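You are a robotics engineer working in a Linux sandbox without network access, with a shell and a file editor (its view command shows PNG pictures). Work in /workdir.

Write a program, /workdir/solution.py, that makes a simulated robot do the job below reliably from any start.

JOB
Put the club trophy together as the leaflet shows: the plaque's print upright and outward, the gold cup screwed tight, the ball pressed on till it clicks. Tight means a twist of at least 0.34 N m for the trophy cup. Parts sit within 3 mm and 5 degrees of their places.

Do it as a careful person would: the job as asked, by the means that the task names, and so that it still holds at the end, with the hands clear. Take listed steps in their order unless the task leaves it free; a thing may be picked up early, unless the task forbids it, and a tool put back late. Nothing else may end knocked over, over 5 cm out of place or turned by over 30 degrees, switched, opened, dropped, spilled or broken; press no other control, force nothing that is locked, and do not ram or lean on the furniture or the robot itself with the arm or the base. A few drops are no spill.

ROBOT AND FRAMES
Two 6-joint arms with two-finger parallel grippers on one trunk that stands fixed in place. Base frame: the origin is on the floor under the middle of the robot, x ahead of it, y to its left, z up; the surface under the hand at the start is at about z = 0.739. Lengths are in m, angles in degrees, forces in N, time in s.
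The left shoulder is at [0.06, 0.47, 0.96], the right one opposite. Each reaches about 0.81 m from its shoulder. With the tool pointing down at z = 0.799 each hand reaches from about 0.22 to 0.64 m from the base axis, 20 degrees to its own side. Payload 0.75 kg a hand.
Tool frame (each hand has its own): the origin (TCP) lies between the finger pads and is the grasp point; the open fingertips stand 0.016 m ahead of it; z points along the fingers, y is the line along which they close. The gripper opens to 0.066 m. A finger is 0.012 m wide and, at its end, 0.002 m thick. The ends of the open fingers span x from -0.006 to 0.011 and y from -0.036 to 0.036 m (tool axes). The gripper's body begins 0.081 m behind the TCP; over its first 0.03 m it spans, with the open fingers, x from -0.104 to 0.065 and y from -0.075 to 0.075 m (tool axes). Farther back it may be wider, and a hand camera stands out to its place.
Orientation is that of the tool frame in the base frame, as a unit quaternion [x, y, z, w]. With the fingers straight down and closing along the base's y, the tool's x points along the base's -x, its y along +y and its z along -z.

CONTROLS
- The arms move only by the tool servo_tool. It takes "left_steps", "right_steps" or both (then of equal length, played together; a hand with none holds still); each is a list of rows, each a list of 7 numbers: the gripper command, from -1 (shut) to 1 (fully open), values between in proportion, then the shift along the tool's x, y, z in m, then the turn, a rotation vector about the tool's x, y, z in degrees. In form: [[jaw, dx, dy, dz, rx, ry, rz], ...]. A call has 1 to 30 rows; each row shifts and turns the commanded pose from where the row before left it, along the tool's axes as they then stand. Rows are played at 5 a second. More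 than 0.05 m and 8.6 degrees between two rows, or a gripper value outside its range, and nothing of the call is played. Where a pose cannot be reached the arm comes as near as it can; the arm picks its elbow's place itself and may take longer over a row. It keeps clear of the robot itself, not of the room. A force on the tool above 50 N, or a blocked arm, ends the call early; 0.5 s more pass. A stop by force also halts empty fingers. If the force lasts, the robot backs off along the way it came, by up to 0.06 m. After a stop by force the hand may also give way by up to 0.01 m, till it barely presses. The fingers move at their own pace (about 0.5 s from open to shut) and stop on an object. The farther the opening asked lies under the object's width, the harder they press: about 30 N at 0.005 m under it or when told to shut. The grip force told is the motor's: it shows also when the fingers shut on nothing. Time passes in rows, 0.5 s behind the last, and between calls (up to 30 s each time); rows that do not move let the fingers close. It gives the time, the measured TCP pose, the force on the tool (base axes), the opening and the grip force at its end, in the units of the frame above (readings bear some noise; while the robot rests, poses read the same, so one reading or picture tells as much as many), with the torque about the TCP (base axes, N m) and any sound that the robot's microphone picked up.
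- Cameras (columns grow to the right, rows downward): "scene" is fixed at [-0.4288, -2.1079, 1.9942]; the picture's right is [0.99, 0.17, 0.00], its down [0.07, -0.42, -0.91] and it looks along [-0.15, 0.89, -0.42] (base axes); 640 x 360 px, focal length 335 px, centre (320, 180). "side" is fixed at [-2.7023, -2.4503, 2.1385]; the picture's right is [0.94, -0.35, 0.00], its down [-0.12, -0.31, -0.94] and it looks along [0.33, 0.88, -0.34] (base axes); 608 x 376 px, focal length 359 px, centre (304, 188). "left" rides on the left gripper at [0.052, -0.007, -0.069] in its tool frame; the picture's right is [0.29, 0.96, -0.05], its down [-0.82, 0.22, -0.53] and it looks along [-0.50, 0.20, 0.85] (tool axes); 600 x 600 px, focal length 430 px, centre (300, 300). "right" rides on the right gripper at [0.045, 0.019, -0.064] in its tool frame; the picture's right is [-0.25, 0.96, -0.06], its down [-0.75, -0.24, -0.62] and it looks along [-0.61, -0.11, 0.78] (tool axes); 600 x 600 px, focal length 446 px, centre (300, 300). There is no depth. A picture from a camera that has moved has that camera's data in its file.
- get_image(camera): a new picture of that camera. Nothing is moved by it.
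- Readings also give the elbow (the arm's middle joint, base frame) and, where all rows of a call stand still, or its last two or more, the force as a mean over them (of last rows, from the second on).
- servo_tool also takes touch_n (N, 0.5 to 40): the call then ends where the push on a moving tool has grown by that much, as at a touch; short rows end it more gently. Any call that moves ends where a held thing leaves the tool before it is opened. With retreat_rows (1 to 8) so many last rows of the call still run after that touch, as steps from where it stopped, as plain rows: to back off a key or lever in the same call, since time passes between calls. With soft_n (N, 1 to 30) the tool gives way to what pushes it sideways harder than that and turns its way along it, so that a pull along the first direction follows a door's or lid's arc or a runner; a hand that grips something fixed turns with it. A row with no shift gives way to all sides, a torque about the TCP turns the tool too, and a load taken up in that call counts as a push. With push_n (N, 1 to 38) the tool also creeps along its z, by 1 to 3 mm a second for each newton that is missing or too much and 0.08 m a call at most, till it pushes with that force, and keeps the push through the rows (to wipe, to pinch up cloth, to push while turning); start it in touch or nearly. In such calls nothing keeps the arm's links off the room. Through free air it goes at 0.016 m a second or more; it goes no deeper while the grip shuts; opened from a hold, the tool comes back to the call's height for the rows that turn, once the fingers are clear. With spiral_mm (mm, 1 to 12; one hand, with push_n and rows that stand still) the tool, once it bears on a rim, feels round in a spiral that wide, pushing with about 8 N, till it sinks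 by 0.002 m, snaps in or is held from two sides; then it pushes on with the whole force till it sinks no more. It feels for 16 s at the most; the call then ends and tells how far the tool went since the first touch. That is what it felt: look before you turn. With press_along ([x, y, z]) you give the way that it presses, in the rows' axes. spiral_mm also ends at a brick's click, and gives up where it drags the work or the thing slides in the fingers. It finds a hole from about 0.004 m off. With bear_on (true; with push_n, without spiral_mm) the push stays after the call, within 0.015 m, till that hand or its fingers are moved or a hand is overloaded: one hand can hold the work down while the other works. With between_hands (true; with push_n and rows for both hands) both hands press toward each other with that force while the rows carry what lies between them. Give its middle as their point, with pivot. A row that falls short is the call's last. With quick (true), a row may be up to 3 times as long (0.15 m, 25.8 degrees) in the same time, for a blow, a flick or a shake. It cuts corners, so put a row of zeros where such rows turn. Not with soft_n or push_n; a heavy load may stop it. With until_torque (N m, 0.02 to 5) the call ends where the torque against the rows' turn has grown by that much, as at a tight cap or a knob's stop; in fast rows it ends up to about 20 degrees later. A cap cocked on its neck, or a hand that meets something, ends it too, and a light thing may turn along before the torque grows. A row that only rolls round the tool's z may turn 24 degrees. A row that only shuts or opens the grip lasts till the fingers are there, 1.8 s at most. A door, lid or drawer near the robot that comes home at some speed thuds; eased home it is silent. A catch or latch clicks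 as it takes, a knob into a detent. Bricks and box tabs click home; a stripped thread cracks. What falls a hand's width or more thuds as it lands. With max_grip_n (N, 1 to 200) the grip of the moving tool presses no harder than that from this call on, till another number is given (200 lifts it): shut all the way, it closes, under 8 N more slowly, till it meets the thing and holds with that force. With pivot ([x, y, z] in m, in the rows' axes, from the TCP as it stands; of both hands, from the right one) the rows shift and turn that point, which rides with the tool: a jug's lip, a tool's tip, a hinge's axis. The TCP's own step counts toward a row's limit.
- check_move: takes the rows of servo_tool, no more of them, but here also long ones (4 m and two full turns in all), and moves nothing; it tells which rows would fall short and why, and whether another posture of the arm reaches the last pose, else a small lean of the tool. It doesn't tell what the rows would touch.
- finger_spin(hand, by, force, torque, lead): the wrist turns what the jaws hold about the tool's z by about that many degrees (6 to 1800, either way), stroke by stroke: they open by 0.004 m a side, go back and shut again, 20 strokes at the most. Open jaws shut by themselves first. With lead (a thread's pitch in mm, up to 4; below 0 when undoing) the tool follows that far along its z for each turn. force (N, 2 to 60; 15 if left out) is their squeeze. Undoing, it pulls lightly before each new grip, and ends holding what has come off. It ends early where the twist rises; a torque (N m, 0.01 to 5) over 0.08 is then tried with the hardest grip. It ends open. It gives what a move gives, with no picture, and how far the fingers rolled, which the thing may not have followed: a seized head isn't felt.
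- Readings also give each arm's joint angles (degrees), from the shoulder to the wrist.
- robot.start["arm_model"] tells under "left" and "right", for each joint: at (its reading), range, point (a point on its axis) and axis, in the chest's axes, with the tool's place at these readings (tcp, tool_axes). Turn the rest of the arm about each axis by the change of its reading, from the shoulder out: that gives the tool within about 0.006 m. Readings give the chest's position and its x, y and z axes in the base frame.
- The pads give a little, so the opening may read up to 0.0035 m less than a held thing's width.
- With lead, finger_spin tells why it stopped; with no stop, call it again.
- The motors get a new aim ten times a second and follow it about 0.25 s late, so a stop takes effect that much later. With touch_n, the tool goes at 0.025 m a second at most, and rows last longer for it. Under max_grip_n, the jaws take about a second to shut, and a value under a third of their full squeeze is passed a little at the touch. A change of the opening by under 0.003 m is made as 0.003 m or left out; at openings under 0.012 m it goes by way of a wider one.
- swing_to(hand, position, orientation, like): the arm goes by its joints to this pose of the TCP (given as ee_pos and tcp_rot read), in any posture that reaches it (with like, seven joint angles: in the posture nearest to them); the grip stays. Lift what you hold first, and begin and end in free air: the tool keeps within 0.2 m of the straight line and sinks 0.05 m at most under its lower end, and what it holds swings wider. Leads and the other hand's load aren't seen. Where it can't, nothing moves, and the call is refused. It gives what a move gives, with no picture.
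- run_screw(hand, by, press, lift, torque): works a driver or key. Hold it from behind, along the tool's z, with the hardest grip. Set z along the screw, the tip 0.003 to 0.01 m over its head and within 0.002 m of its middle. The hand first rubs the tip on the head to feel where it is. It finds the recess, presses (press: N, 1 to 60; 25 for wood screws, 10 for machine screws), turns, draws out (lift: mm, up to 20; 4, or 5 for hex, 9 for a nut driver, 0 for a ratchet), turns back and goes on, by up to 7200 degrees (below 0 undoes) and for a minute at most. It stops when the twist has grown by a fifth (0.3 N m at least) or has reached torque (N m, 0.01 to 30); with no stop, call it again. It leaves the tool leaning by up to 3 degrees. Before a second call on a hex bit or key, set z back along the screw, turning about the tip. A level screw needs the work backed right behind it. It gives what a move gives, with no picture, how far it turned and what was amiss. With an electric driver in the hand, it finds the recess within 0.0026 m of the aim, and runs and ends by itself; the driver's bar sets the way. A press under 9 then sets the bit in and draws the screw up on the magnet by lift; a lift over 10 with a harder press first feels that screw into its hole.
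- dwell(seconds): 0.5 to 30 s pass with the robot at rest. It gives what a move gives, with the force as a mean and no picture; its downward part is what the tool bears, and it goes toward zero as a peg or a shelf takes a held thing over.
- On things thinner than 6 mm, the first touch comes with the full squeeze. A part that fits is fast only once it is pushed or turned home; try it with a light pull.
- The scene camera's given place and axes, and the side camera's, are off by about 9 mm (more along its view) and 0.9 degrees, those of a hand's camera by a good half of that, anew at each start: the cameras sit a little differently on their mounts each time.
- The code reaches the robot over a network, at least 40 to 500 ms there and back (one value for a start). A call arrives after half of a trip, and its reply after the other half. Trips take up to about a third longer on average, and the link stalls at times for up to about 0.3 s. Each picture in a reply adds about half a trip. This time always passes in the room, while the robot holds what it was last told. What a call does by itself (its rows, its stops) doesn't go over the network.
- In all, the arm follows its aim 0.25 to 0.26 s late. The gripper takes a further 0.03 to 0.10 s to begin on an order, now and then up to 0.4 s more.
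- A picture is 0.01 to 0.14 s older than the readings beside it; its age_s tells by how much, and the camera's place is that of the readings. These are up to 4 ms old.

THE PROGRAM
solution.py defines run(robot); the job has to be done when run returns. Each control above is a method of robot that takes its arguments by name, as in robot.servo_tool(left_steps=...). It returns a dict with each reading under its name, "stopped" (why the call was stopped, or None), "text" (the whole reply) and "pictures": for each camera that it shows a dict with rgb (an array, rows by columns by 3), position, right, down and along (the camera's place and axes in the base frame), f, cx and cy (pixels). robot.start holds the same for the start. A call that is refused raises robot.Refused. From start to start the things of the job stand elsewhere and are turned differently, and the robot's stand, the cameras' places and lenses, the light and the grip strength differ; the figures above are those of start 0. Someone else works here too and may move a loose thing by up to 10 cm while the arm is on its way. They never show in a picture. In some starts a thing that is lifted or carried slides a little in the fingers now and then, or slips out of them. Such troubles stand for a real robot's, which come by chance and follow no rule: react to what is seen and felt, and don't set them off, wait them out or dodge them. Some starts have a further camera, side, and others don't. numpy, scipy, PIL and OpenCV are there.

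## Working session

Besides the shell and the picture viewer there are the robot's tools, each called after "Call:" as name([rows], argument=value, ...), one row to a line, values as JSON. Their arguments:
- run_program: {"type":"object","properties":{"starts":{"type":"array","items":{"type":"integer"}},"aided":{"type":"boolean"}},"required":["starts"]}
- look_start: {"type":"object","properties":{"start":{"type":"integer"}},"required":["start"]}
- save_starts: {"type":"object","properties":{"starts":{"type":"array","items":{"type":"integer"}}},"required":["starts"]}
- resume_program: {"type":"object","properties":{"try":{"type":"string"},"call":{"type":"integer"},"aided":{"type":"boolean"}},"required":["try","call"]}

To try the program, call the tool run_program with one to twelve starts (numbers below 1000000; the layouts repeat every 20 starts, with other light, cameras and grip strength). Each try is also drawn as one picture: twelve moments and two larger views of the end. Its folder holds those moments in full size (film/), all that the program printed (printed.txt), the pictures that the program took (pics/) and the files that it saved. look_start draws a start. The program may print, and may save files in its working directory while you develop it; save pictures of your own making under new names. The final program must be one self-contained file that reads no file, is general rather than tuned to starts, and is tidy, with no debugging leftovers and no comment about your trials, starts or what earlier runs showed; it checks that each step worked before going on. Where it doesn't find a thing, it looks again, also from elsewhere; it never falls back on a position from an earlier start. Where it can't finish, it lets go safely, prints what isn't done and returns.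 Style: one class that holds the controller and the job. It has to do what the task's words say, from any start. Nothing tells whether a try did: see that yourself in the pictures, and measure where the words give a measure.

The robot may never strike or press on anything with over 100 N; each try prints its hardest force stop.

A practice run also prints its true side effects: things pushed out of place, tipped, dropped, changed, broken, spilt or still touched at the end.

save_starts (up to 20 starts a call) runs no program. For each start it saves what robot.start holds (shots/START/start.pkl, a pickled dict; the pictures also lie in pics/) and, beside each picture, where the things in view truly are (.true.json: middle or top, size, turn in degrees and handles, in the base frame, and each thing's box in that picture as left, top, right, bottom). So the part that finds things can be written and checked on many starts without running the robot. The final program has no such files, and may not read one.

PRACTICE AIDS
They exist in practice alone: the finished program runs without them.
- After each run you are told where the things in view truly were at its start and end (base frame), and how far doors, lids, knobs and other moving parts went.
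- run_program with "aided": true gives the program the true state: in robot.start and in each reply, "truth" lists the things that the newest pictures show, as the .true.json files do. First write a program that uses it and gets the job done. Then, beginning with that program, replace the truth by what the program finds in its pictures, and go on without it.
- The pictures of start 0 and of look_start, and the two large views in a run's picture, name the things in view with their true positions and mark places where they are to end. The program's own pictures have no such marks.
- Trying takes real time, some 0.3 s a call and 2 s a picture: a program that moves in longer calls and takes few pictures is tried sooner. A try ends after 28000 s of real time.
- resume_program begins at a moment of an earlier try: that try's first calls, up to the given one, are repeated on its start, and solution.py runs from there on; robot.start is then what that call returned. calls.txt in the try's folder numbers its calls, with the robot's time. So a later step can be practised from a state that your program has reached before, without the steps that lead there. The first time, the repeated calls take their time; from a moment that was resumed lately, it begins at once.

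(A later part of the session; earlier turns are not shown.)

```bash
cd /workdir && ls && ls dev src && wc -l src/*
```

```text
dev
old
pics
runs
shots
solution.py
src
start0
dev:
__pycache__
aim.py
armerr.py
build.py
calib.py
calib_f.py
drop.py
drops.sh
dry.py
ds.py
ed.py
fitpics.py
full.py
kin.py
lagstat.py
mont.py
off.py
params.json
pics.py
plan.py
pm.py
rd.py
rec.py
refind.py
rel.py
replay.py
short.sh
sum.py
t_go.py
t_screw.py
t_slide.py
tight.py
track.py

src:
a_geom.py
b_shapes.py
c_parts.py
d_vision.py
e_arm.py
f_belief.py
g_seeing.py
h_moving.py
i_handling.py
j_job.py
k_run.py
    95 src/a_geom.py
   147 src/b_shapes.py
   189 src/c_parts.py
   230 src/d_vision.py
    97 src/e_arm.py
   160 src/f_belief.py
   337 src/g_seeing.py
   183 src/h_moving.py
   340 src/i_handling.py
   319 src/j_job.py
     2 src/k_run.py
  2099 total
```

```bash
cd /workdir && cat src/g_seeing.py
```

```text
    # ------------------------------------------------------------ seeing

    def photograph(self, hand, picture=None):
        view = prepare(picture or self.robot.get_image(camera=hand)["pictures"][hand])
        view.hand, view.joints = hand, dict(self.joints)
        view.grippers = {h: gripper_shape(self.gap(h), whole=h != hand) for h in HANDS}
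        if hand not in self.calibrated and self.gap(hand) > 0.06:
            self.calibrate_camera(view)
        return view

    def camera(self, view):
        return self.tool(view.hand, view.joints[view.hand]) @ self.state[view.hand, "mount"]

    def in_view(self, view, T):
        """The pose in the camera's frame at which a nominal shape looks as the true thing does at T."""
        return scaled(inv(self.camera(view)) @ T, 1 / self.size)

    def screens(self, view, name):
        """The shapes that may hide a thing, with their poses in the view."""
        shrink = pose(np.eye(3) / self.size) @ inv(self.camera(view))
        others = [(view.grippers[hand], shrink @ self.tool(hand, view.joints[hand])) for hand in HANDS] + [(DECK, shrink)]
        others += [(self.forms[other], self.in_view(view, self.place(other))) for other in self.things() if other != name]
        target = apply(shrink, self.middle(name))

        def extent(form, middle):
            return np.arcsin(form.radius / norm(middle)) if form.radius < norm(middle) else np.pi

        return [(form, T) for form, T in others if angle(apply(T, form.middle), target)
                < extent(form, apply(T, form.middle)) + extent(self.forms[name], target) + 0.05]

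    def calibrate_camera(self, view):
        """Finds where the camera sits from the fingertips in its picture."""
        expected, H = self.sensitivity(lambda: inv(self.state[view.hand, "mount"]))
        fit = locate(view, fingertip_shape(self.gap(view.hand)), expected, 1.3 * H @ self.cov @ H.T, tries=48)
        if fit and fit.support > 0.7:
            self.fuse(H, *testimony(fit, expected, spread(0.4, 0.2)))
            self.calibrated.add(view.hand)

    def unsettle(self, name, amount=1.0):
        """Allows for the moves that a thing can make unnoticed where it is."""
        if self.parent[name] in HANDS:
            self.loosen(name, amount ** 2 * spread((4, 0.5, 5), (2, 8, 4)), PADS)
        elif self.parent[name] != "room":
            self.loosen(name, amount ** 2 * spread((1.5, 1.5, 4), 3))
        else:
            lean = 20 if name == "ball" else 3 if name == "plaque" or KINDS[name] is CUE else 0.1
            self.loosen(name, amount ** 2 * spread((5, 5, 0.1), (lean, lean, max(lean, 5))), pose(p=self.state[name][:3, 3]))

    def measure(self, view, name, stale=False, doubt=0.0):
        """Fits a thing to a picture and takes the fit in. Gives the share of the thing that was seen,
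        or, negative, the share that should have been seen and wasn't. A near miss counts less."""
        form, screens = self.forms[name], self.screens(view, name)
        expected, H = self.sensitivity(lambda: self.in_view(view, self.place(name)))
        samples = trace(view, form, expected, screens)
        if samples.share < 0.15 or len(samples.index) < 25:
            return 0.0
        kept = self.cov.copy()
        self.unsettle(name)
        wide, self.cov = H @ self.cov @ H.T + spread(1.5, 1), kept
        tight = H @ self.cov @ H.T
        fits, margins = [], []
        for covariance, tries in ((tight + wide / 16, 6), (wide, 30)):
            fit = locate(view, form, expected, covariance, screens, tries)
            margins.append(conviction(fit, KINDS[name].support + doubt, not stale) if fit else -1)
            fits += [fit] * bool(margins[-1] > 0)
            if fits and fit and fit.support > KINDS[name].support + 0.1:
                break
        if not fits:
            return -samples.share * ramp(max(margins), 0.02, -0.12)
        fit = max(fits, key=merit)
        peg = fit.supports[fit.samples.pieces == 1]
        if name == "ball" and self.parent[name] != "cup" and len(peg) > 30 and peg.mean() < 0.3:
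            self.forms[name] = GLOBE
        noise = spread(0.15, 0.3) + (stale or name in ("rack", "stand")) * spread(0.8, 0.3)
        information, gradient = testimony(fit, expected, noise)
        relief = [gradient @ c @ inv(np.eye(6) + information @ c) @ gradient for c in (tight, wide)]
        if relief[1] - relief[0] > 30:
            self.unsettle(name)
            self.cov[self.slots[view.hand, "play"], self.slots[view.hand, "play"]] += PLAY
        self.fuse(H, information, gradient)
        return fit.share

    def look(self, hand, *names):
        """Takes a picture and measures the named things in it."""
        view = self.photograph(hand)
        view.seen = {name: self.measure(view, name) for name in names if self.known(name)}
        return view

    def sightings(self, view, name, rests):
        """Scores and poses of where a picture may show a thing that lies on the table in one of the rests."""
        form, camera, found = self.forms[name], self.camera(view), []
        rests = shift(z=self.table) @ scaled(rests, self.size)
        colour = cv2.blur(view.maps[KINDS[name].colours].max(0), (2, 2))
        away = cv2.distanceTransform((colour < 0.4).astype(np.uint8), cv2.DIST_L2, 3)
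        fingers = [(view.grippers[view.hand], pose(np.eye(3) / self.size) @ inv(self.state[view.hand, "mount"]))]

        def along(ray, rest):
            ray, middle = camera[:3, :3] @ unit(ray), apply(rest, form.middle * self.size)
            return shift(*(camera[:3, 3] - middle + ray * (middle[2] - camera[2, 3]) / min(ray[2], -0.01))[:2]) @ rest

        def slid(T, reach, screens=()):
            score, moved = slide(view, form, scaled(inv(camera) @ T, 1 / self.size), reach, screens)
            return score, along(apply(moved, form.middle), T)

        for v, u in itertools.product(*[range(50, n, 100) for n in view.rgb.shape[:2]]):
            ray = np.r_[((u, v) - view.centre) / view.f, 1]
            distance = norm((along(ray, rests[0]) - camera)[:3, 3])
            if distance < 0.65 and away[v // 2, u // 2] < 35 + 0.25 * view.f * form.radius / distance:
                best = sorted((slid(along(ray, rest), 56) for rest in rests), key=lambda s: -s[0])
                found += [slid(T, 10, fingers) for _, T in best[:4]]
        return found

    def come_to_rest(self, name, rest):
        """Whether a part can lie as it seems to: against other things or, as is then taken in, on the table as in rest."""
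        room = min(distance_to(self.forms[a], apply(inv(self.place(a)), self.skeleton(b)) / self.size, 0.02).min()
                   for a, b in itertools.permutations(self.things(), 2) if name in (a, b))
        if room > 4 * MM and rest is not None:
            self.assume_resting(name, rest)
            return True
        return abs(room) < 5 * MM and self.skeleton(name)[:, 2].min() > self.table - 5 * MM

    def search(self, name, views, rests):
        """Looks for a thing all over these pictures. It counts as found if more than one of them shows it;
        a single one gives a clue. Once the work has begun, a part may lie on or lean against something."""
        self.parent.pop(name, None)
        found = sorted(((score, T, view) for view in views for score, T in self.sightings(view, name, rests)),
                       key=lambda s: -s[0])
        astray, doubt = self.site is not None and name in SEATS, KINDS[name].doubt
        before, tried, best = self.belief(), [], (0.5, self.belief())
        for _, T, source in found:
            if any(norm(offset(T, other) / np.repeat([0.03, 0.4], 3)) < 1 for other in tried):
                continue
            tried.append(T)
            rest = scaled(shift(z=-self.table) @ T, 1 / self.size)
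            self.suppose(name, T, spread(20, 12 if astray else 6))
            self.assume_resting(name, rest, loosely=astray)
            evidence = self.measure(source, name, True, doubt)
            if evidence > 0:
                evidence += sum(self.measure(view, name, True, doubt) for view in views if view is not source)
            if astray and evidence > best[0] and not self.come_to_rest(name, None if rests is KINDS[name].tumbled else rest):
                evidence = 0
            if evidence > best[0]:
                best = evidence, self.belief()
            self.believe(before)
            if evidence > 1.7 or len(tried) == 8:
                break
        self.believe(best[1])
        if name in self.parent and best[0] < 1.1:
            self.clues.append(self.middle(name))
            self.believe(before)
        return name in self.parent

    def vantage(self, hand, points, distances, elevations, ignore, earlier, side):
        """The cost and the tool pose of the best view of the points that differs from the earlier views
        and lies towards the vector side."""
        focus, eye = points.mean(0), self.state[hand, "mount"][:3, 3]
        grid = np.array(list(itertools.product(range(0, 360, 20), elevations, distances)))
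        cameras = shift(*focus) @ about_z(grid[:, 0]) @ about_y(90 + grid[:, 1]) @ shift(z=-grid[:, 2])
        tools = cameras[:, None] @ about_z(np.arange(0, 360, 30)) @ inv(pose(rot_between(EZ, unit(0.04 * EZ - eye)), eye))
        cost = self.effort(hand, [tools], margin=0.05, tips=1)
        cost += 0.15 * np.nan_to_num(norm(self.solve(hand, tools) - self.joints[hand], axis=-1))
        cost += (np.abs(grid[:, 1:] - grid[0, 1:]) @ (1 / 40, 6))[:, None]
        cost += (norm(side) + cameras[:, :3, 2] @ side)[:, None]
        screens = [(self.forms[name], self.place(name) @ pose(self.size * np.eye(3)))
                   for name in self.things() if name not in ignore]
        screens += [(gripper_shape(self.gap(OTHER[hand]), whole=True), self.tool(OTHER[hand])), (DECK, pose())]
        for i in np.flatnonzero(np.isfinite(cost).any(1)):
            eye = cameras[i, :3, 3]
            cost[i] += 5 * np.any([hidden(form, apply(inv(T), eye), apply(inv(T), points)) for form, T in screens], 0).mean()
            cost[i] += sum(2 * (unit(self.camera(view)[:3, 3] - focus) @ unit(eye - focus)) ** 4 for view in earlier)
        best = np.unravel_index(cost.argmin(), cost.shape)
        return cost[best], tools[best]

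    def go_and_see(self, points, distances, elevations, ignore=(), earlier=(), side=(0, 0, 0)):
        """Takes the best placed free hand to a good view of the points, and names it."""
        options = {hand: self.vantage(hand, points, distances, elevations, ignore, earlier, side)
                   for hand in self.free_hands()}
        hand = min(options, key=lambda h: options[h][0])
        if not np.isfinite(options[hand][0]):
            raise RuntimeError("no camera can get a view")
        self.travel(hand, options[hand][1])
        self.set_jaws(hand, FULL_GAP)
        return hand

    def skeleton(self, name):
        """Points along a thing's edges and axes."""
        form = self.forms[name]
        return apply(self.place(name), np.vstack([form.corners, form.edges[::4, :3], form.walls[::4, :3]]) * self.size)

    def corners(self, name):
        corners = self.forms[name].corners
        return apply(self.place(name), corners[::len(corners) // 30 + 1] * self.size)

    def inspect(self, name, earlier=(), elevations=(55, 40, 70, 85), side=(0, 0, 0)):
        """Has a close look at a thing, and at the base if it sits on that."""
        distances = 0.1 + 1.7 * self.forms[name].radius + np.array([0.02, 0.07, 0.13, 0.2])
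        hand = self.go_and_see(self.corners(name), distances, elevations, [name], earlier, side)
        return self.look(hand, *self.bearers(name), name)

    def bearers(self, name):
        parent = self.parent[name]
        return self.bearers(parent) + [parent] if parent in KINDS else []

    def survey(self, jitter):
        """Pictures of the whole work place from above."""
        views = []
        for hand in HANDS:
            self.park(hand)
        for hand in self.free_hands():
            self.set_jaws(hand, FULL_GAP)
            views.append(self.photograph(hand))
            for x, y, heading, lean in STATIONS + jitter * self.random.uniform(-1, 1, STATIONS.shape) * (0.03, 0.05, 30, 10):
                T = shift(x, -SENSE[hand] * y, self.table + 0.31) @ about_z(SENSE[hand] * heading) @ about_y(180 + lean)
                if self.effort(hand, [T[None]], margin=0.03, tips=1) < 3:
                    self.travel(hand, T)
                    views.append(self.photograph(hand))
            self.park(hand)
        return views

    def confirm(self, name, views, T, covariance, parent, doubt=0.0):
        """Whether the pictures show a thing at about T in parent; if not, it stays unknown."""
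        self.parent.pop(name, None)
        before = self.belief()
        self.suppose(name, T, covariance, parent)
        if sum(self.measure(view, name, True, doubt) for view in views) < 0.9:
            self.believe(before)
        return name in self.parent

    def find_in_holder(self, name, views):
        holder, slots = HOLDERS[name]
        for slot in scaled(np.array(slots), MM * self.size) if holder in self.parent else ():
            taken = any(norm((self.place(other) - self.place(holder) @ slot)[:3, 3]) < 0.02
                        for other in HOLDERS if other in self.parent and other != name)
            if not taken and self.confirm(name, views, slot, spread((4, 4, 1), 2), holder):
                self.attach(name, "room")
                return True
        return False

    def find_stuck(self, name, views):
        """Whether the pictures show a part that has stuck on the way into its seat."""
        seat, way = SEATS[name], norm(self.rise(name, True)[:3, 3]) - 0.02
        leans = about_y(np.arange(-40, 41, 20)) if name == "plaque" else np.r_[UPRIGHT, turned(72, about_y(20))]
        return any(self.confirm(name, views, scaled(seat.pose, self.size) @ shift(z=lift) @ lean, spread(5, 7), seat.host, 0.1)
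                   for lift in np.arange(way, max(way - 0.045, 0), -0.014) for lean in leans)

    def identify(self, name, views):
        """Looks for a thing in the pictures: in its seat or holder, standing on the table, fallen, or stuck."""
        kind, seat = KINDS[name], SEATS.get(name)
        guise = self.forms[name] = GLOBE if name == "ball" else kind.form
        if name == self.offered and self.known(seat.host):
            if self.confirm(name, views, scaled(seat.pose @ shift(z=seat.proud), self.size), spread(4, 4), seat.host):
                return
        plain = self.forms[name] = BLANK if name == "plaque" else guise
        if name in HOLDERS and self.find_in_holder(name, views):
            return
        postures = kind.rests, kind.fallen, kind.tumbled if self.done and seat else None
        for rests, self.forms[name] in itertools.product(postures, [stand_shape(filled=True)] * (name == "stand") + [guise]):
            if rests is not None and self.search(name, views, rests):
                break
        self.forms[name] = plain
        if name == self.offered and name not in self.parent and self.known(seat.host):
            self.find_stuck(name, views)
        if name in RELAYS and self.known(name) and self.known(seat.host) and self.misfit(name)[0] < 12 * MM:
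            self.attach(name, seat.host)

    def look_round(self, point):
        """Pictures of the table round a point, from high above."""
        views, around = [], np.r_[point[:2], self.table + 0.02] + directions(20) * (0.09, 0.09, 0)
        for _ in range(3):
            views.append(self.photograph(self.go_and_see(around, (0.33, 0.4), (70, 60, 82), (), views)))
        return views

    def find_missing(self):
        """Finds what is missing. Looks in turn where there are clues and over the whole table, from new places each time."""
        for attempt in itertools.count():
            clues, self.clues = self.clues, []
            if all(self.known(name) for name in (("base", *SEATS) if self.done else KINDS)):
                return
            if attempt == 7:
                raise LookupError("can't find the " + " or the ".join(name for name in KINDS if name not in self.parent))
            views = self.survey(jitter=attempt > 1) if attempt % 2 else sum(map(self.look_round, clues[:3]), [])
            for name in self.things():
                if self.parent[name] == "room" and sum(self.measure(view, name, stale=True) for view in views) < -1.2:
                    del self.parent[name]
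            for name in KINDS:
                if views and name not in self.parent:
                    self.identify(name, views)
            if self.bench is None and self.known("rack"):
                self.bench = inv(self.place("rack"))

    def find_peg(self):
        """Finds which way the ball's peg points."""
        parent = self.parent["ball"]
        ways = [rot_between(-EZ, way) for way in directions(260) if way[2] > -0.5 or parent in HANDS]
        scores, views = np.zeros(len(ways)), []
        while len(views) < 2 or scores.max() < 0.25:
            if len(views) == 5:
                raise RuntimeError("the ball's peg doesn't show")
            view = self.inspect("ball", views)
            self.require(view, "ball")
            views.append(view)
            screens = self.screens(view, "ball")
            for i, R in enumerate(ways):
                T = self.in_view(view, pose(R, self.place("ball")[:3, 3]))
                cover = screens + [(GLOBE, T)]
                scores[i] += trace(view, PEG, T, cover).share * (slide(view, PEG, T, 1, cover)[0] - 0.8)
        self.forms["ball"] = KINDS["ball"].form
        self.suppose("ball", pose(ways[scores.argmax()], self.place("ball")[:3, 3]), spread(2, 12))
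        for view in views:
            self.measure(view, "ball", stale=view is not views[-1])
        self.attach("ball", parent)

    def read_print(self, view):
        """Turns the believed plaque so that its print is where the view shows it."""
        self.require(view, "plaque")
        T = self.in_view(view, self.place("plaque"))
        printed, balance = lettering(view, T, self.screens(view, "plaque"))
        if printed is not None and printed != (inv(T)[1, 3] < 0):
            self.state["plaque"] = self.state["plaque"] @ BACK_TO_FRONT
        if printed and abs(balance) > 0.025:
            self.forms["plaque"] = KINDS["plaque"].form
            if balance < 0:
                self.state["plaque"] = self.state["plaque"] @ UPSIDE_DOWN
                self.unsettle("plaque", 0.2)

    def require(self, view, name):
        """Gives a thing up for lost if it should have shown in the view and didn't."""
        if view.seen[name] < -0.3:
            self.lose(name)

    def forget(self, name):
        self.clues = [self.middle(name)]
        del self.parent[name]

    def lose(self, name):
        self.forget(name)
        raise RuntimeError(f"the {name} isn't where it was")
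```

```bash
cd /workdir && cat src/i_handling.py
```

```text
    # ------------------------------------------------------------ planning grips

    def grips(self, family):
        """A family of grips as poses of the tool in the part's frame."""
        return scaled(family.poses, self.size) @ shift(z=-family.pads)

    def opening(self, width):
        return min(width * self.size + 0.013, FULL_GAP)

    def goal(self, name):
        return self.place(SEATS[name].host) @ scaled(SEATS[name].pose, self.size)

    def rise(self, name, seated):
        """The shift that lifts a part free."""
        if not seated:
            return shift(z=0.04)
        depth = (ROD_TOP - BLOCK_TOP) * MM if name == "column" else SEATS[name].depth
        return pose(p=self.goal(name)[:3, 2] * (depth * self.size + 0.022))

    def tip_height(self, tool, gap):
        tips = np.array(list(itertools.product((-0.005, 0.006), (-gap / 2, gap / 2), [0.016])))
        return apply(tool, tips)[..., 2].min(-1) - self.table

    def handling(self, hand, name, T, grips, width, seated=False, step=10):
        """For each grip, the least cost of taking or leaving a part at T, and the tool's pose for it."""
        spins = UPRIGHT if name == "plaque" else about_z(np.arange(0, 360, step) + np.degrees(np.arctan2(T[2, 1], T[2, 0])))
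        tools = T @ spins[:, None] @ grips
        tools = shift(z=np.clip(2.5 * MM - self.tip_height(tools, self.opening(width)), 0, 5 * MM)) @ tools
        stations = [tools @ shift(z=-back) for back in (0, 0.025, 0.055)] + [self.rise(name, seated) @ tools]
        cost = self.effort(hand, stations, self.opening(width), (name, OTHER[hand])) + 1 + tools[..., 2, 2]
        return cost.min(0), tools[cost.argmin(0), np.arange(len(grips))]

    def leaving(self, hand, name, T, seated=False):
        """The cost and the tool's pose for leaving the held part at T."""
        cost, tools = self.handling(hand, name, T, inv(self.state[name])[None], self.widths[hand], seated)
        return cost[0], tools[0]

    def options(self, name, T, seated=False, step=10):
        """All grips of both hands on a part that lies at T: what they cost there, and how to take them."""
        costs, plans = [], []
        for hand, family in itertools.product(HANDS, KINDS[name].grips):
            cost, tools = self.handling(hand, name, T, self.grips(family), family.width, seated, step)
            costs.extend(cost + family.prices / 2)
            plans += [Record(hand=hand, grip=grip, width=family.width) for grip in inv(T) @ tools]
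        return np.array(costs), plans

    def footprint(self, name):
        return self.skeleton(name)[:, :2]

    def free_spots(self, name):
        """Free places on the table for a part, the handiest first."""
        spots = np.array(list(itertools.product(np.arange(0.25, 0.55, 0.04), np.arange(-0.4, 0.41, 0.04))))
        taken = [self.footprint(other) for other in self.things() if other != name]
        taken += [self.footprint("base") + share * (self.site - self.rod()[:2, 3]) for share in (0.5, 1)]
        room = cdist(spots, np.vstack(taken)).min(1) - self.forms[name].radius
        along, behind, _ = apply(self.bench, np.c_[spots, np.full(len(spots), self.table)]).T
        reach = cdist(spots, [SHOULDER[hand][:2, 3] for hand in HANDS if self.held(OTHER[hand]) != name]).min(1)
        cost = norm(spots - self.middle(name)[:2], axis=1) + np.abs(reach - 0.38) + 0.2 * ramp(room, 0.05, 0)
        return [spots[i] for i in cost.argsort() if room[i] > 0.005 and -0.58 < along[i] < 0.12 and TABLE_EDGE + 0.06 < behind[i] < 0]

    def relay(self, name, cost_of):
        """The best pose on the table at which to leave a part for a new grip. cost_of tells what getting there costs,
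        from that pose and the costs of the grips there."""
        best, onward = (np.inf, None), self.options(name, self.goal(name), True)[0] if self.done else 0
        for rank, spot in enumerate(self.free_spots(name)[:25]):
            for T in shift(*spot, self.table) @ scaled(RELAYS[name], self.size):
                there = self.options(name, T, step=30)[0]
                cost = 0.3 * rank + cost_of(T, there) + min((there + onward).min(), 2 * DETOUR)
                best = min(best, (cost, T), key=lambda option: option[0])
            if best[0] < 2.5 * (rank + 1):
                break
        if best[1] is None:
            raise RuntimeError(f"there is no place to set the {name} down")
        return best[1]

    # ------------------------------------------------------------ handling parts

    def grasped(self, hand):
        width = self.widths[hand] * self.size
        return max(0.8 * width - 3 * MM, 0.35 * width) < self.gap(hand) < width + 4 * MM

    def approach(self, hand, name, grip, gap):
        """Brings the open fingers to a grip, looking at the thing again on the way."""
        self.travel(hand, self.place(name) @ grip @ shift(z=-0.055))
        self.set_jaws(hand, FULL_GAP)
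        self.require(self.look(hand, *self.bearers(name), name), name)
        self.jaws[hand] = gap
        self.glide(hand, self.place(name) @ grip @ shift(z=-0.025))
        self.require(self.look(hand, name), name)
        self.settle(hand, self.place(name) @ grip @ shift(z=-0.022), PADS, 1.5 * MM)
        self.glide(hand, self.place(name) @ grip @ shift(z=-0.002), 0.005)
        height = self.tip_height(self.place(name) @ grip, gap)
        if height < 7 * MM and self.forms[name].half.min() < 7 * MM:
            self.glide(hand, shift(z=-height - MM) @ self.place(name) @ grip, 2 * MM, TOUCH)
        else:
            self.settle(hand, self.place(name) @ grip, PADS, 1.1 * MM)

    def grasp(self, hand, name, grip, width):
        self.approach(hand, name, grip, self.opening(width))
        self.widths[hand] = width
        self.set_jaws(hand, 0)
        if not self.grasped(hand):
            self.withdraw(hand)
            self.unsettle(name)
            raise RuntimeError(f"the fingers missed the {name}")
        self.attach(name, hand)
        self.loosen(name, spread((1, 2, 1), (2, 3, 3)), PADS)
        self.assume(lambda: (self.state[name] @ grip @ PADS)[1:2, 3], [MM * (0.4 if width == KINDS[name].grips[0].width else 3)])

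    def pick(self, name, plan):
        rise = self.rise(name, self.parent[name] != "room")
        self.park(OTHER[plan.hand])
        self.grasp(plan.hand, name, plan.grip, plan.width)
        self.offered = None
        self.glide(plan.hand, rise @ self.tool(plan.hand), 0.006, TOUCH)
        self.check_hold(plan.hand, name)

    def check_hold(self, hand, name):
        if not self.grasped(hand):
            self.lose(name)
        self.unsettle(name, 0.3)
        return self.look(hand, name)

    def withdraw(self, hand):
        self.set_jaws(hand, self.opening(self.widths[hand]))
        self.glide(hand, self.tool(hand) @ shift(z=-0.05), force=TOUCH)

    def release(self, hand, name, parent):
        self.attach(name, parent)
        self.unsettle(name, 0.5)
        self.withdraw(hand)

    def over(self, name, T, height):
        """The tool's pose that holds a part height above T, along T's axis; a round part keeps its spin."""
        here = self.place(name)
        R = T[:3, :3] if name == "plaque" else rot_between(here[:3, 2], T[:3, 2]) @ here[:3, :3]
        return pose(R, apply(T, height * EZ)) @ inv(self.state[name])

    def touch_down(self, hand, T):
        """Lowers the tool to about T, till the table takes the load."""
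        for height in np.arange(4, -7, -2) * MM:
            self.glide(hand, shift(z=height) @ T, 2 * MM, TOUCH)
            if self.reply[hand + "_contact_force"][2] > 7:
                break

    def lean(self, hand, force):
        self.follow(hand, [self.joints[hand]] * 2, -force * EZ)

    def bear_on(self, hand, T, gap, force):
        """Sets the fingertips down, with the tool at T, and presses."""
        self.set_jaws(hand, gap)
        self.travel(hand, HOVER @ T @ shift(z=-0.05))
        self.glide(hand, HOVER @ T)
        self.touch_down(hand, shift(z=2 * MM) @ T)
        self.lean(hand, force)

    def lift_off(self, hand):
        self.glide(hand, HOVER @ self.tool(hand), 2 * MM, TOUCH)
        self.glide(hand, self.tool(hand) @ shift(z=-0.05))

    def ways_out(self, name):
        """Free ways on which a part can slide over the table, each as a row of moves; those that allow a grip first."""
        pivot, share, skeleton = pose(p=self.middle(name)), np.linspace(0, 1, 21), self.skeleton(name)
        borders = [ConvexHull(self.footprint(other)).equations.T for other in self.things() if other != name]
        borders.append((self.bench[1:2, [0, 1, 3]] - (0, 0, TABLE_EDGE)).T)
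        ways, costs = [], []
        for length, heading, twist in itertools.product(np.arange(0.02, 0.15, 0.02), range(0, 360, 15), range(-60, 61, 20)):
            way = pivot @ about_z(heading) @ shift(share * length) @ about_z(share * twist - heading) @ inv(pivot)
            points = apply(way[::2], skeleton[::len(skeleton) // 80 + 1])
            room = np.min([(points[..., :2] @ lines[:2] + lines[2]).max(-1).min(-1) for lines in borders], 0)
            if room.min() > min(room[0], 0) - 2 * MM:
                gained = min(room[-1], distance_to(DECK, points[-1], 0).min() / 2 - 0.01)
                ways.append(way)
                costs.append(10 * abs(length - 0.08) + abs(twist) / 100 + 6 * ramp(gained, 0.025, -0.025)
                             + 3 * ramp(room[1:], 5 * MM, 0).mean())
        return sorted((ways[i] for i in np.argsort(costs)[:40]),
                      key=lambda way: np.isinf(self.options(name, way[-1] @ self.place(name))[0]).all())

    def slide_out(self, name):
        """With the fingertips on top of it, slides a part to where there is more room. Tells whether there was a way."""
        T = self.place(name)
        half = self.forms[name].half[np.abs(T[2, :3]).argmax()] * self.size
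        top = self.middle(name) + half * EZ
        tools = about_z(np.arange(0, 360, 15))[:, None] @ about_y(np.arange(120, 241, 15)) @ TIPS
        tools = (pose(p=top) @ shift(np.array([0, 0.012 * (half < 0.01)]))[:, None, None] @ tools).reshape(-1, 4, 4)
        prices = tools[:, 2, 2] + 50 * (tools @ inv(TIPS))[:, 0, 3] + 200 * half * np.abs(tools[:, :3, 1] @ T[:3, 2])
        for way in self.ways_out(name) if top[2] - 2 * half < self.table + 7 * MM else ():
            stations = [HOVER @ way[i] @ tools @ shift(z=-back) for i, back in ((0, 0), (0, 0.05), (10, 0), (-1, 0), (-1, 0.05))]
            costs = [self.effort(hand, stations, 0.02, (name, OTHER[hand]), 0.02) + prices for hand in HANDS]
            if np.isfinite(costs).any():
                break
        else:
            return False
        hand, best = cheapest(costs, f"no hand can slide the {name}")
        self.park(OTHER[hand])
        self.bear_on(hand, tools[best], 0.02, 7)
        path = self.solve(hand, shift(z=-2.5 * MM) @ way @ self.tool(hand))
        self.follow(hand, path, 3 * unit(apply(way[-1], top) - top) - 7 * EZ)
        self.state[name] = way[-1] @ T
        self.unsettle(name, 2)
        self.lift_off(hand)
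        self.require(self.inspect(name), name)
        return True

    def put_down(self, hand, name):
        T = self.relay(name, lambda there, _: self.leaving(hand, name, there)[0])
        self.park(OTHER[hand])
        self.travel(hand, self.rise(name, False) @ self.leaving(hand, name, T)[1])
        self.check_hold(hand, name)
        self.glide(hand, shift(z=8 * MM) @ self.over(name, T, 0))
        self.touch_down(hand, self.over(name, T, 0))
        self.release(hand, name, "room")
        if name == "ball":
            self.forms[name] = GLOBE
        self.require(self.look(hand, name), name)

    def present(self, hand, name, tools, prices):
        """Holds a part up so that the other hand can take one of these tool poses in the part's frame; gives that one."""
        places = self.random.uniform((0.22, -0.15, 0.1), (0.45, 0.15, 0.3), (4000, 3)) + self.table * EZ
        poses = pose(Rotation.random(len(places), self.random).as_matrix(), places)
        own = poses @ inv(self.state[name])
        cost = self.effort(hand, [own, own @ shift(z=-0.05)], FULL_GAP, [OTHER[hand]], 0.05, 1) + 4 * places[:, 2]
        best = cost.argsort()[:400]
        stations = [poses[best, None] @ tools @ shift(z=-back) for back in (0, 0.055)]
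        cost = cost[best, None] + prices + self.effort(OTHER[hand], stations, FULL_GAP, [hand], 0.05, 1)
        if not np.isfinite(cost).any():
            raise RuntimeError(f"the other hand can't get to the {name}")
        i, j = np.unravel_index(cost.argmin(), cost.shape)
        self.park(OTHER[hand])
        self.travel(hand, own[best[i]])
        self.check_hold(hand, name)
        return tools[j]

    def crowding(self, hand, name, tools):
        """What it costs that the other hand comes near this one at these tool poses in the held part's frame."""
        own, others = (hand_spheres(FULL_GAP, self.state[h, "mount"][:3, 3]) for h in (hand, OTHER[hand]))
        room = np.array([(cdist(apply(self.state[name] @ T, others[:, :3]), own[:, :3]) - own[:, 3] - others[:, 3:]).min()
                         for T in tools])
        return np.where(room > 6 * MM, 3 * ramp(room, 0.03, 0) ** 2, np.inf)

    def show_print(self, hand):
        """Holds the plaque up to the other hand's camera."""
        cameras = [pose(p=BLANK.middle) @ about_x(-90) @ about_z(around) @ about_y(slant) @ shift(z=-0.22) @ about_z(roll)
                   for around in range(0, 360, 90) for slant in (20, 40) for roll in range(0, 360, 60)]
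        tools = cameras @ inv(self.state[OTHER[hand], "mount"])
        tool = self.present(hand, "plaque", tools, self.crowding(hand, "plaque", tools))
        self.travel(OTHER[hand], self.place("plaque") @ tool)
        self.set_jaws(OTHER[hand], FULL_GAP)
        self.read_print(self.look(OTHER[hand], "plaque"))

    def hand_over(self, giver, name):
        """The other hand takes a part in a grip that suits its seat, or else in one that leaves such a grip free."""
        taker, family = OTHER[giver], KINDS[name].grips[0]
        grips, (costs, plans) = self.grips(family), self.options(name, self.goal(name), True)
        apart = norm(apply(grips, -0.05 * EZ) - apply(plans[costs.argmin()].grip, -0.05 * EZ), axis=1)
        onward = self.handling(taker, name, self.goal(name), grips, family.width, seated=True)[0] - costs.min()
        prices = family.prices + np.minimum(onward, DETOUR + 6 * ramp(apart, 0.15, 0)) + self.crowding(giver, name, grips)
        self.grasp(taker, name, self.present(giver, name, grips, prices), family.width)
        self.withdraw(giver)
        self.park(giver)
        self.check_hold(taker, name)

    def misfit(self, name):
        """How far a part's end is beside its way into the seat, and how far the part is from home along that way."""
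        T, ends = inv(self.goal(name)) @ self.place(name), SEATS[name].ends * self.size
        return norm((apply(T, ends) - ends)[:, :2], axis=1).max(), T[2, 3]

    def height(self, name):
        return self.misfit(name)[1]

    def watch(self, name, earlier):
        """The free hand looks at the held part and at the mouth of its seat from the side."""
        mouth = apply(self.goal(name), self.size * (SEATS[name].tip + SEATS[name].depth + 4 * MM) * EZ)
        points = np.vstack([self.corners(name), mouth + directions(40) * (0.03, 0.03, 0)])
        view = self.look(self.go_and_see(points, (0.19, 0.24, 0.3, 0.38), (28, 15, 42, 56), [name], earlier), *self.done, name)
        if sum(view.seen[other] for other in self.done) < -0.4:
            self.require(self.inspect("base"), "base")
        return view

    def insert(self, hand, name):
        """Brings the held part over its seat, lines it up by both cameras, lowers it as far as it goes and lets go."""
        seat, helper = SEATS[name], OTHER[hand]
        depth, proud = seat.depth * self.size, seat.proud * self.size

        def lower(height, stride, force=TOUCH):
            self.glide(hand, self.over(name, self.goal(name), height), stride, force)

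        def line_up():
            tip = self.state[name] @ shift(z=seat.tip * self.size)
            self.settle(hand, self.over(name, self.goal(name), depth + 4 * MM), tip, seat.tolerance)

        def in_line():
            self.look(helper, seat.host, name)
            return self.misfit(name)[0] < 4 * MM

        def feel_round(radius):
            a = np.linspace(0, 4 * np.pi, 20)
            r = radius * np.sin(a / 4) ** 0.5
            circle = self.goal(name) @ shift(r * np.cos(a), r * np.sin(a))
            tools = np.array([self.over(name, T, self.height(name) - 6 * MM) for T in circle])
            self.follow(hand, self.solve(hand, tools), TOUCH)

        def enter(radius):
            lower(depth + 7 * MM, 5 * MM, None)
            line_up()
            if not in_line():
                return False
            line_up()
            lower(depth - 6 * MM, 2 * MM)
            if self.height(name) > depth - 3 * MM:
                feel_round(radius)
                self.check_hold(hand, name)
            return in_line() and self.height(name) < depth - 3 * MM

        def sink():
            for _ in range(5):
                before = self.height(name)
                lower(max(before - 14 * MM, proud - 2 * MM), 3 * MM)
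                if self.height(name) < proud + 1.5 * MM or self.misfit(name)[0] > 5 * MM:
                    break
                if self.height(name) > before - 1 * MM:
                    feel_round(0.8 * MM)
            return in_line() and self.height(name) < (depth + proud) / 2

        self.park(helper)
        self.travel(hand, self.rise(name, True) @ self.leaving(hand, name, self.goal(name), seated=True)[1])
        self.offered = name
        views = [self.check_hold(hand, name)]
        views.append(self.watch(name, views))
        for attempt in range(4):
            views.append(self.watch(name, views))
            if self.forms[name] is GLOBE:
                raise RuntimeError("the ball has turned in the fingers")
            if enter((1.2 + 0.4 * attempt) * MM) and sink():
                self.release(hand, name, seat.host)
                return
            out = self.goal(name)[:3, 2] * (depth + 20 * MM - self.height(name))
            self.glide(hand, pose(p=out) @ self.tool(hand), 5 * MM, TOUCH)
            self.check_hold(hand, name)
        raise RuntimeError(f"the {name} doesn't go in")
```

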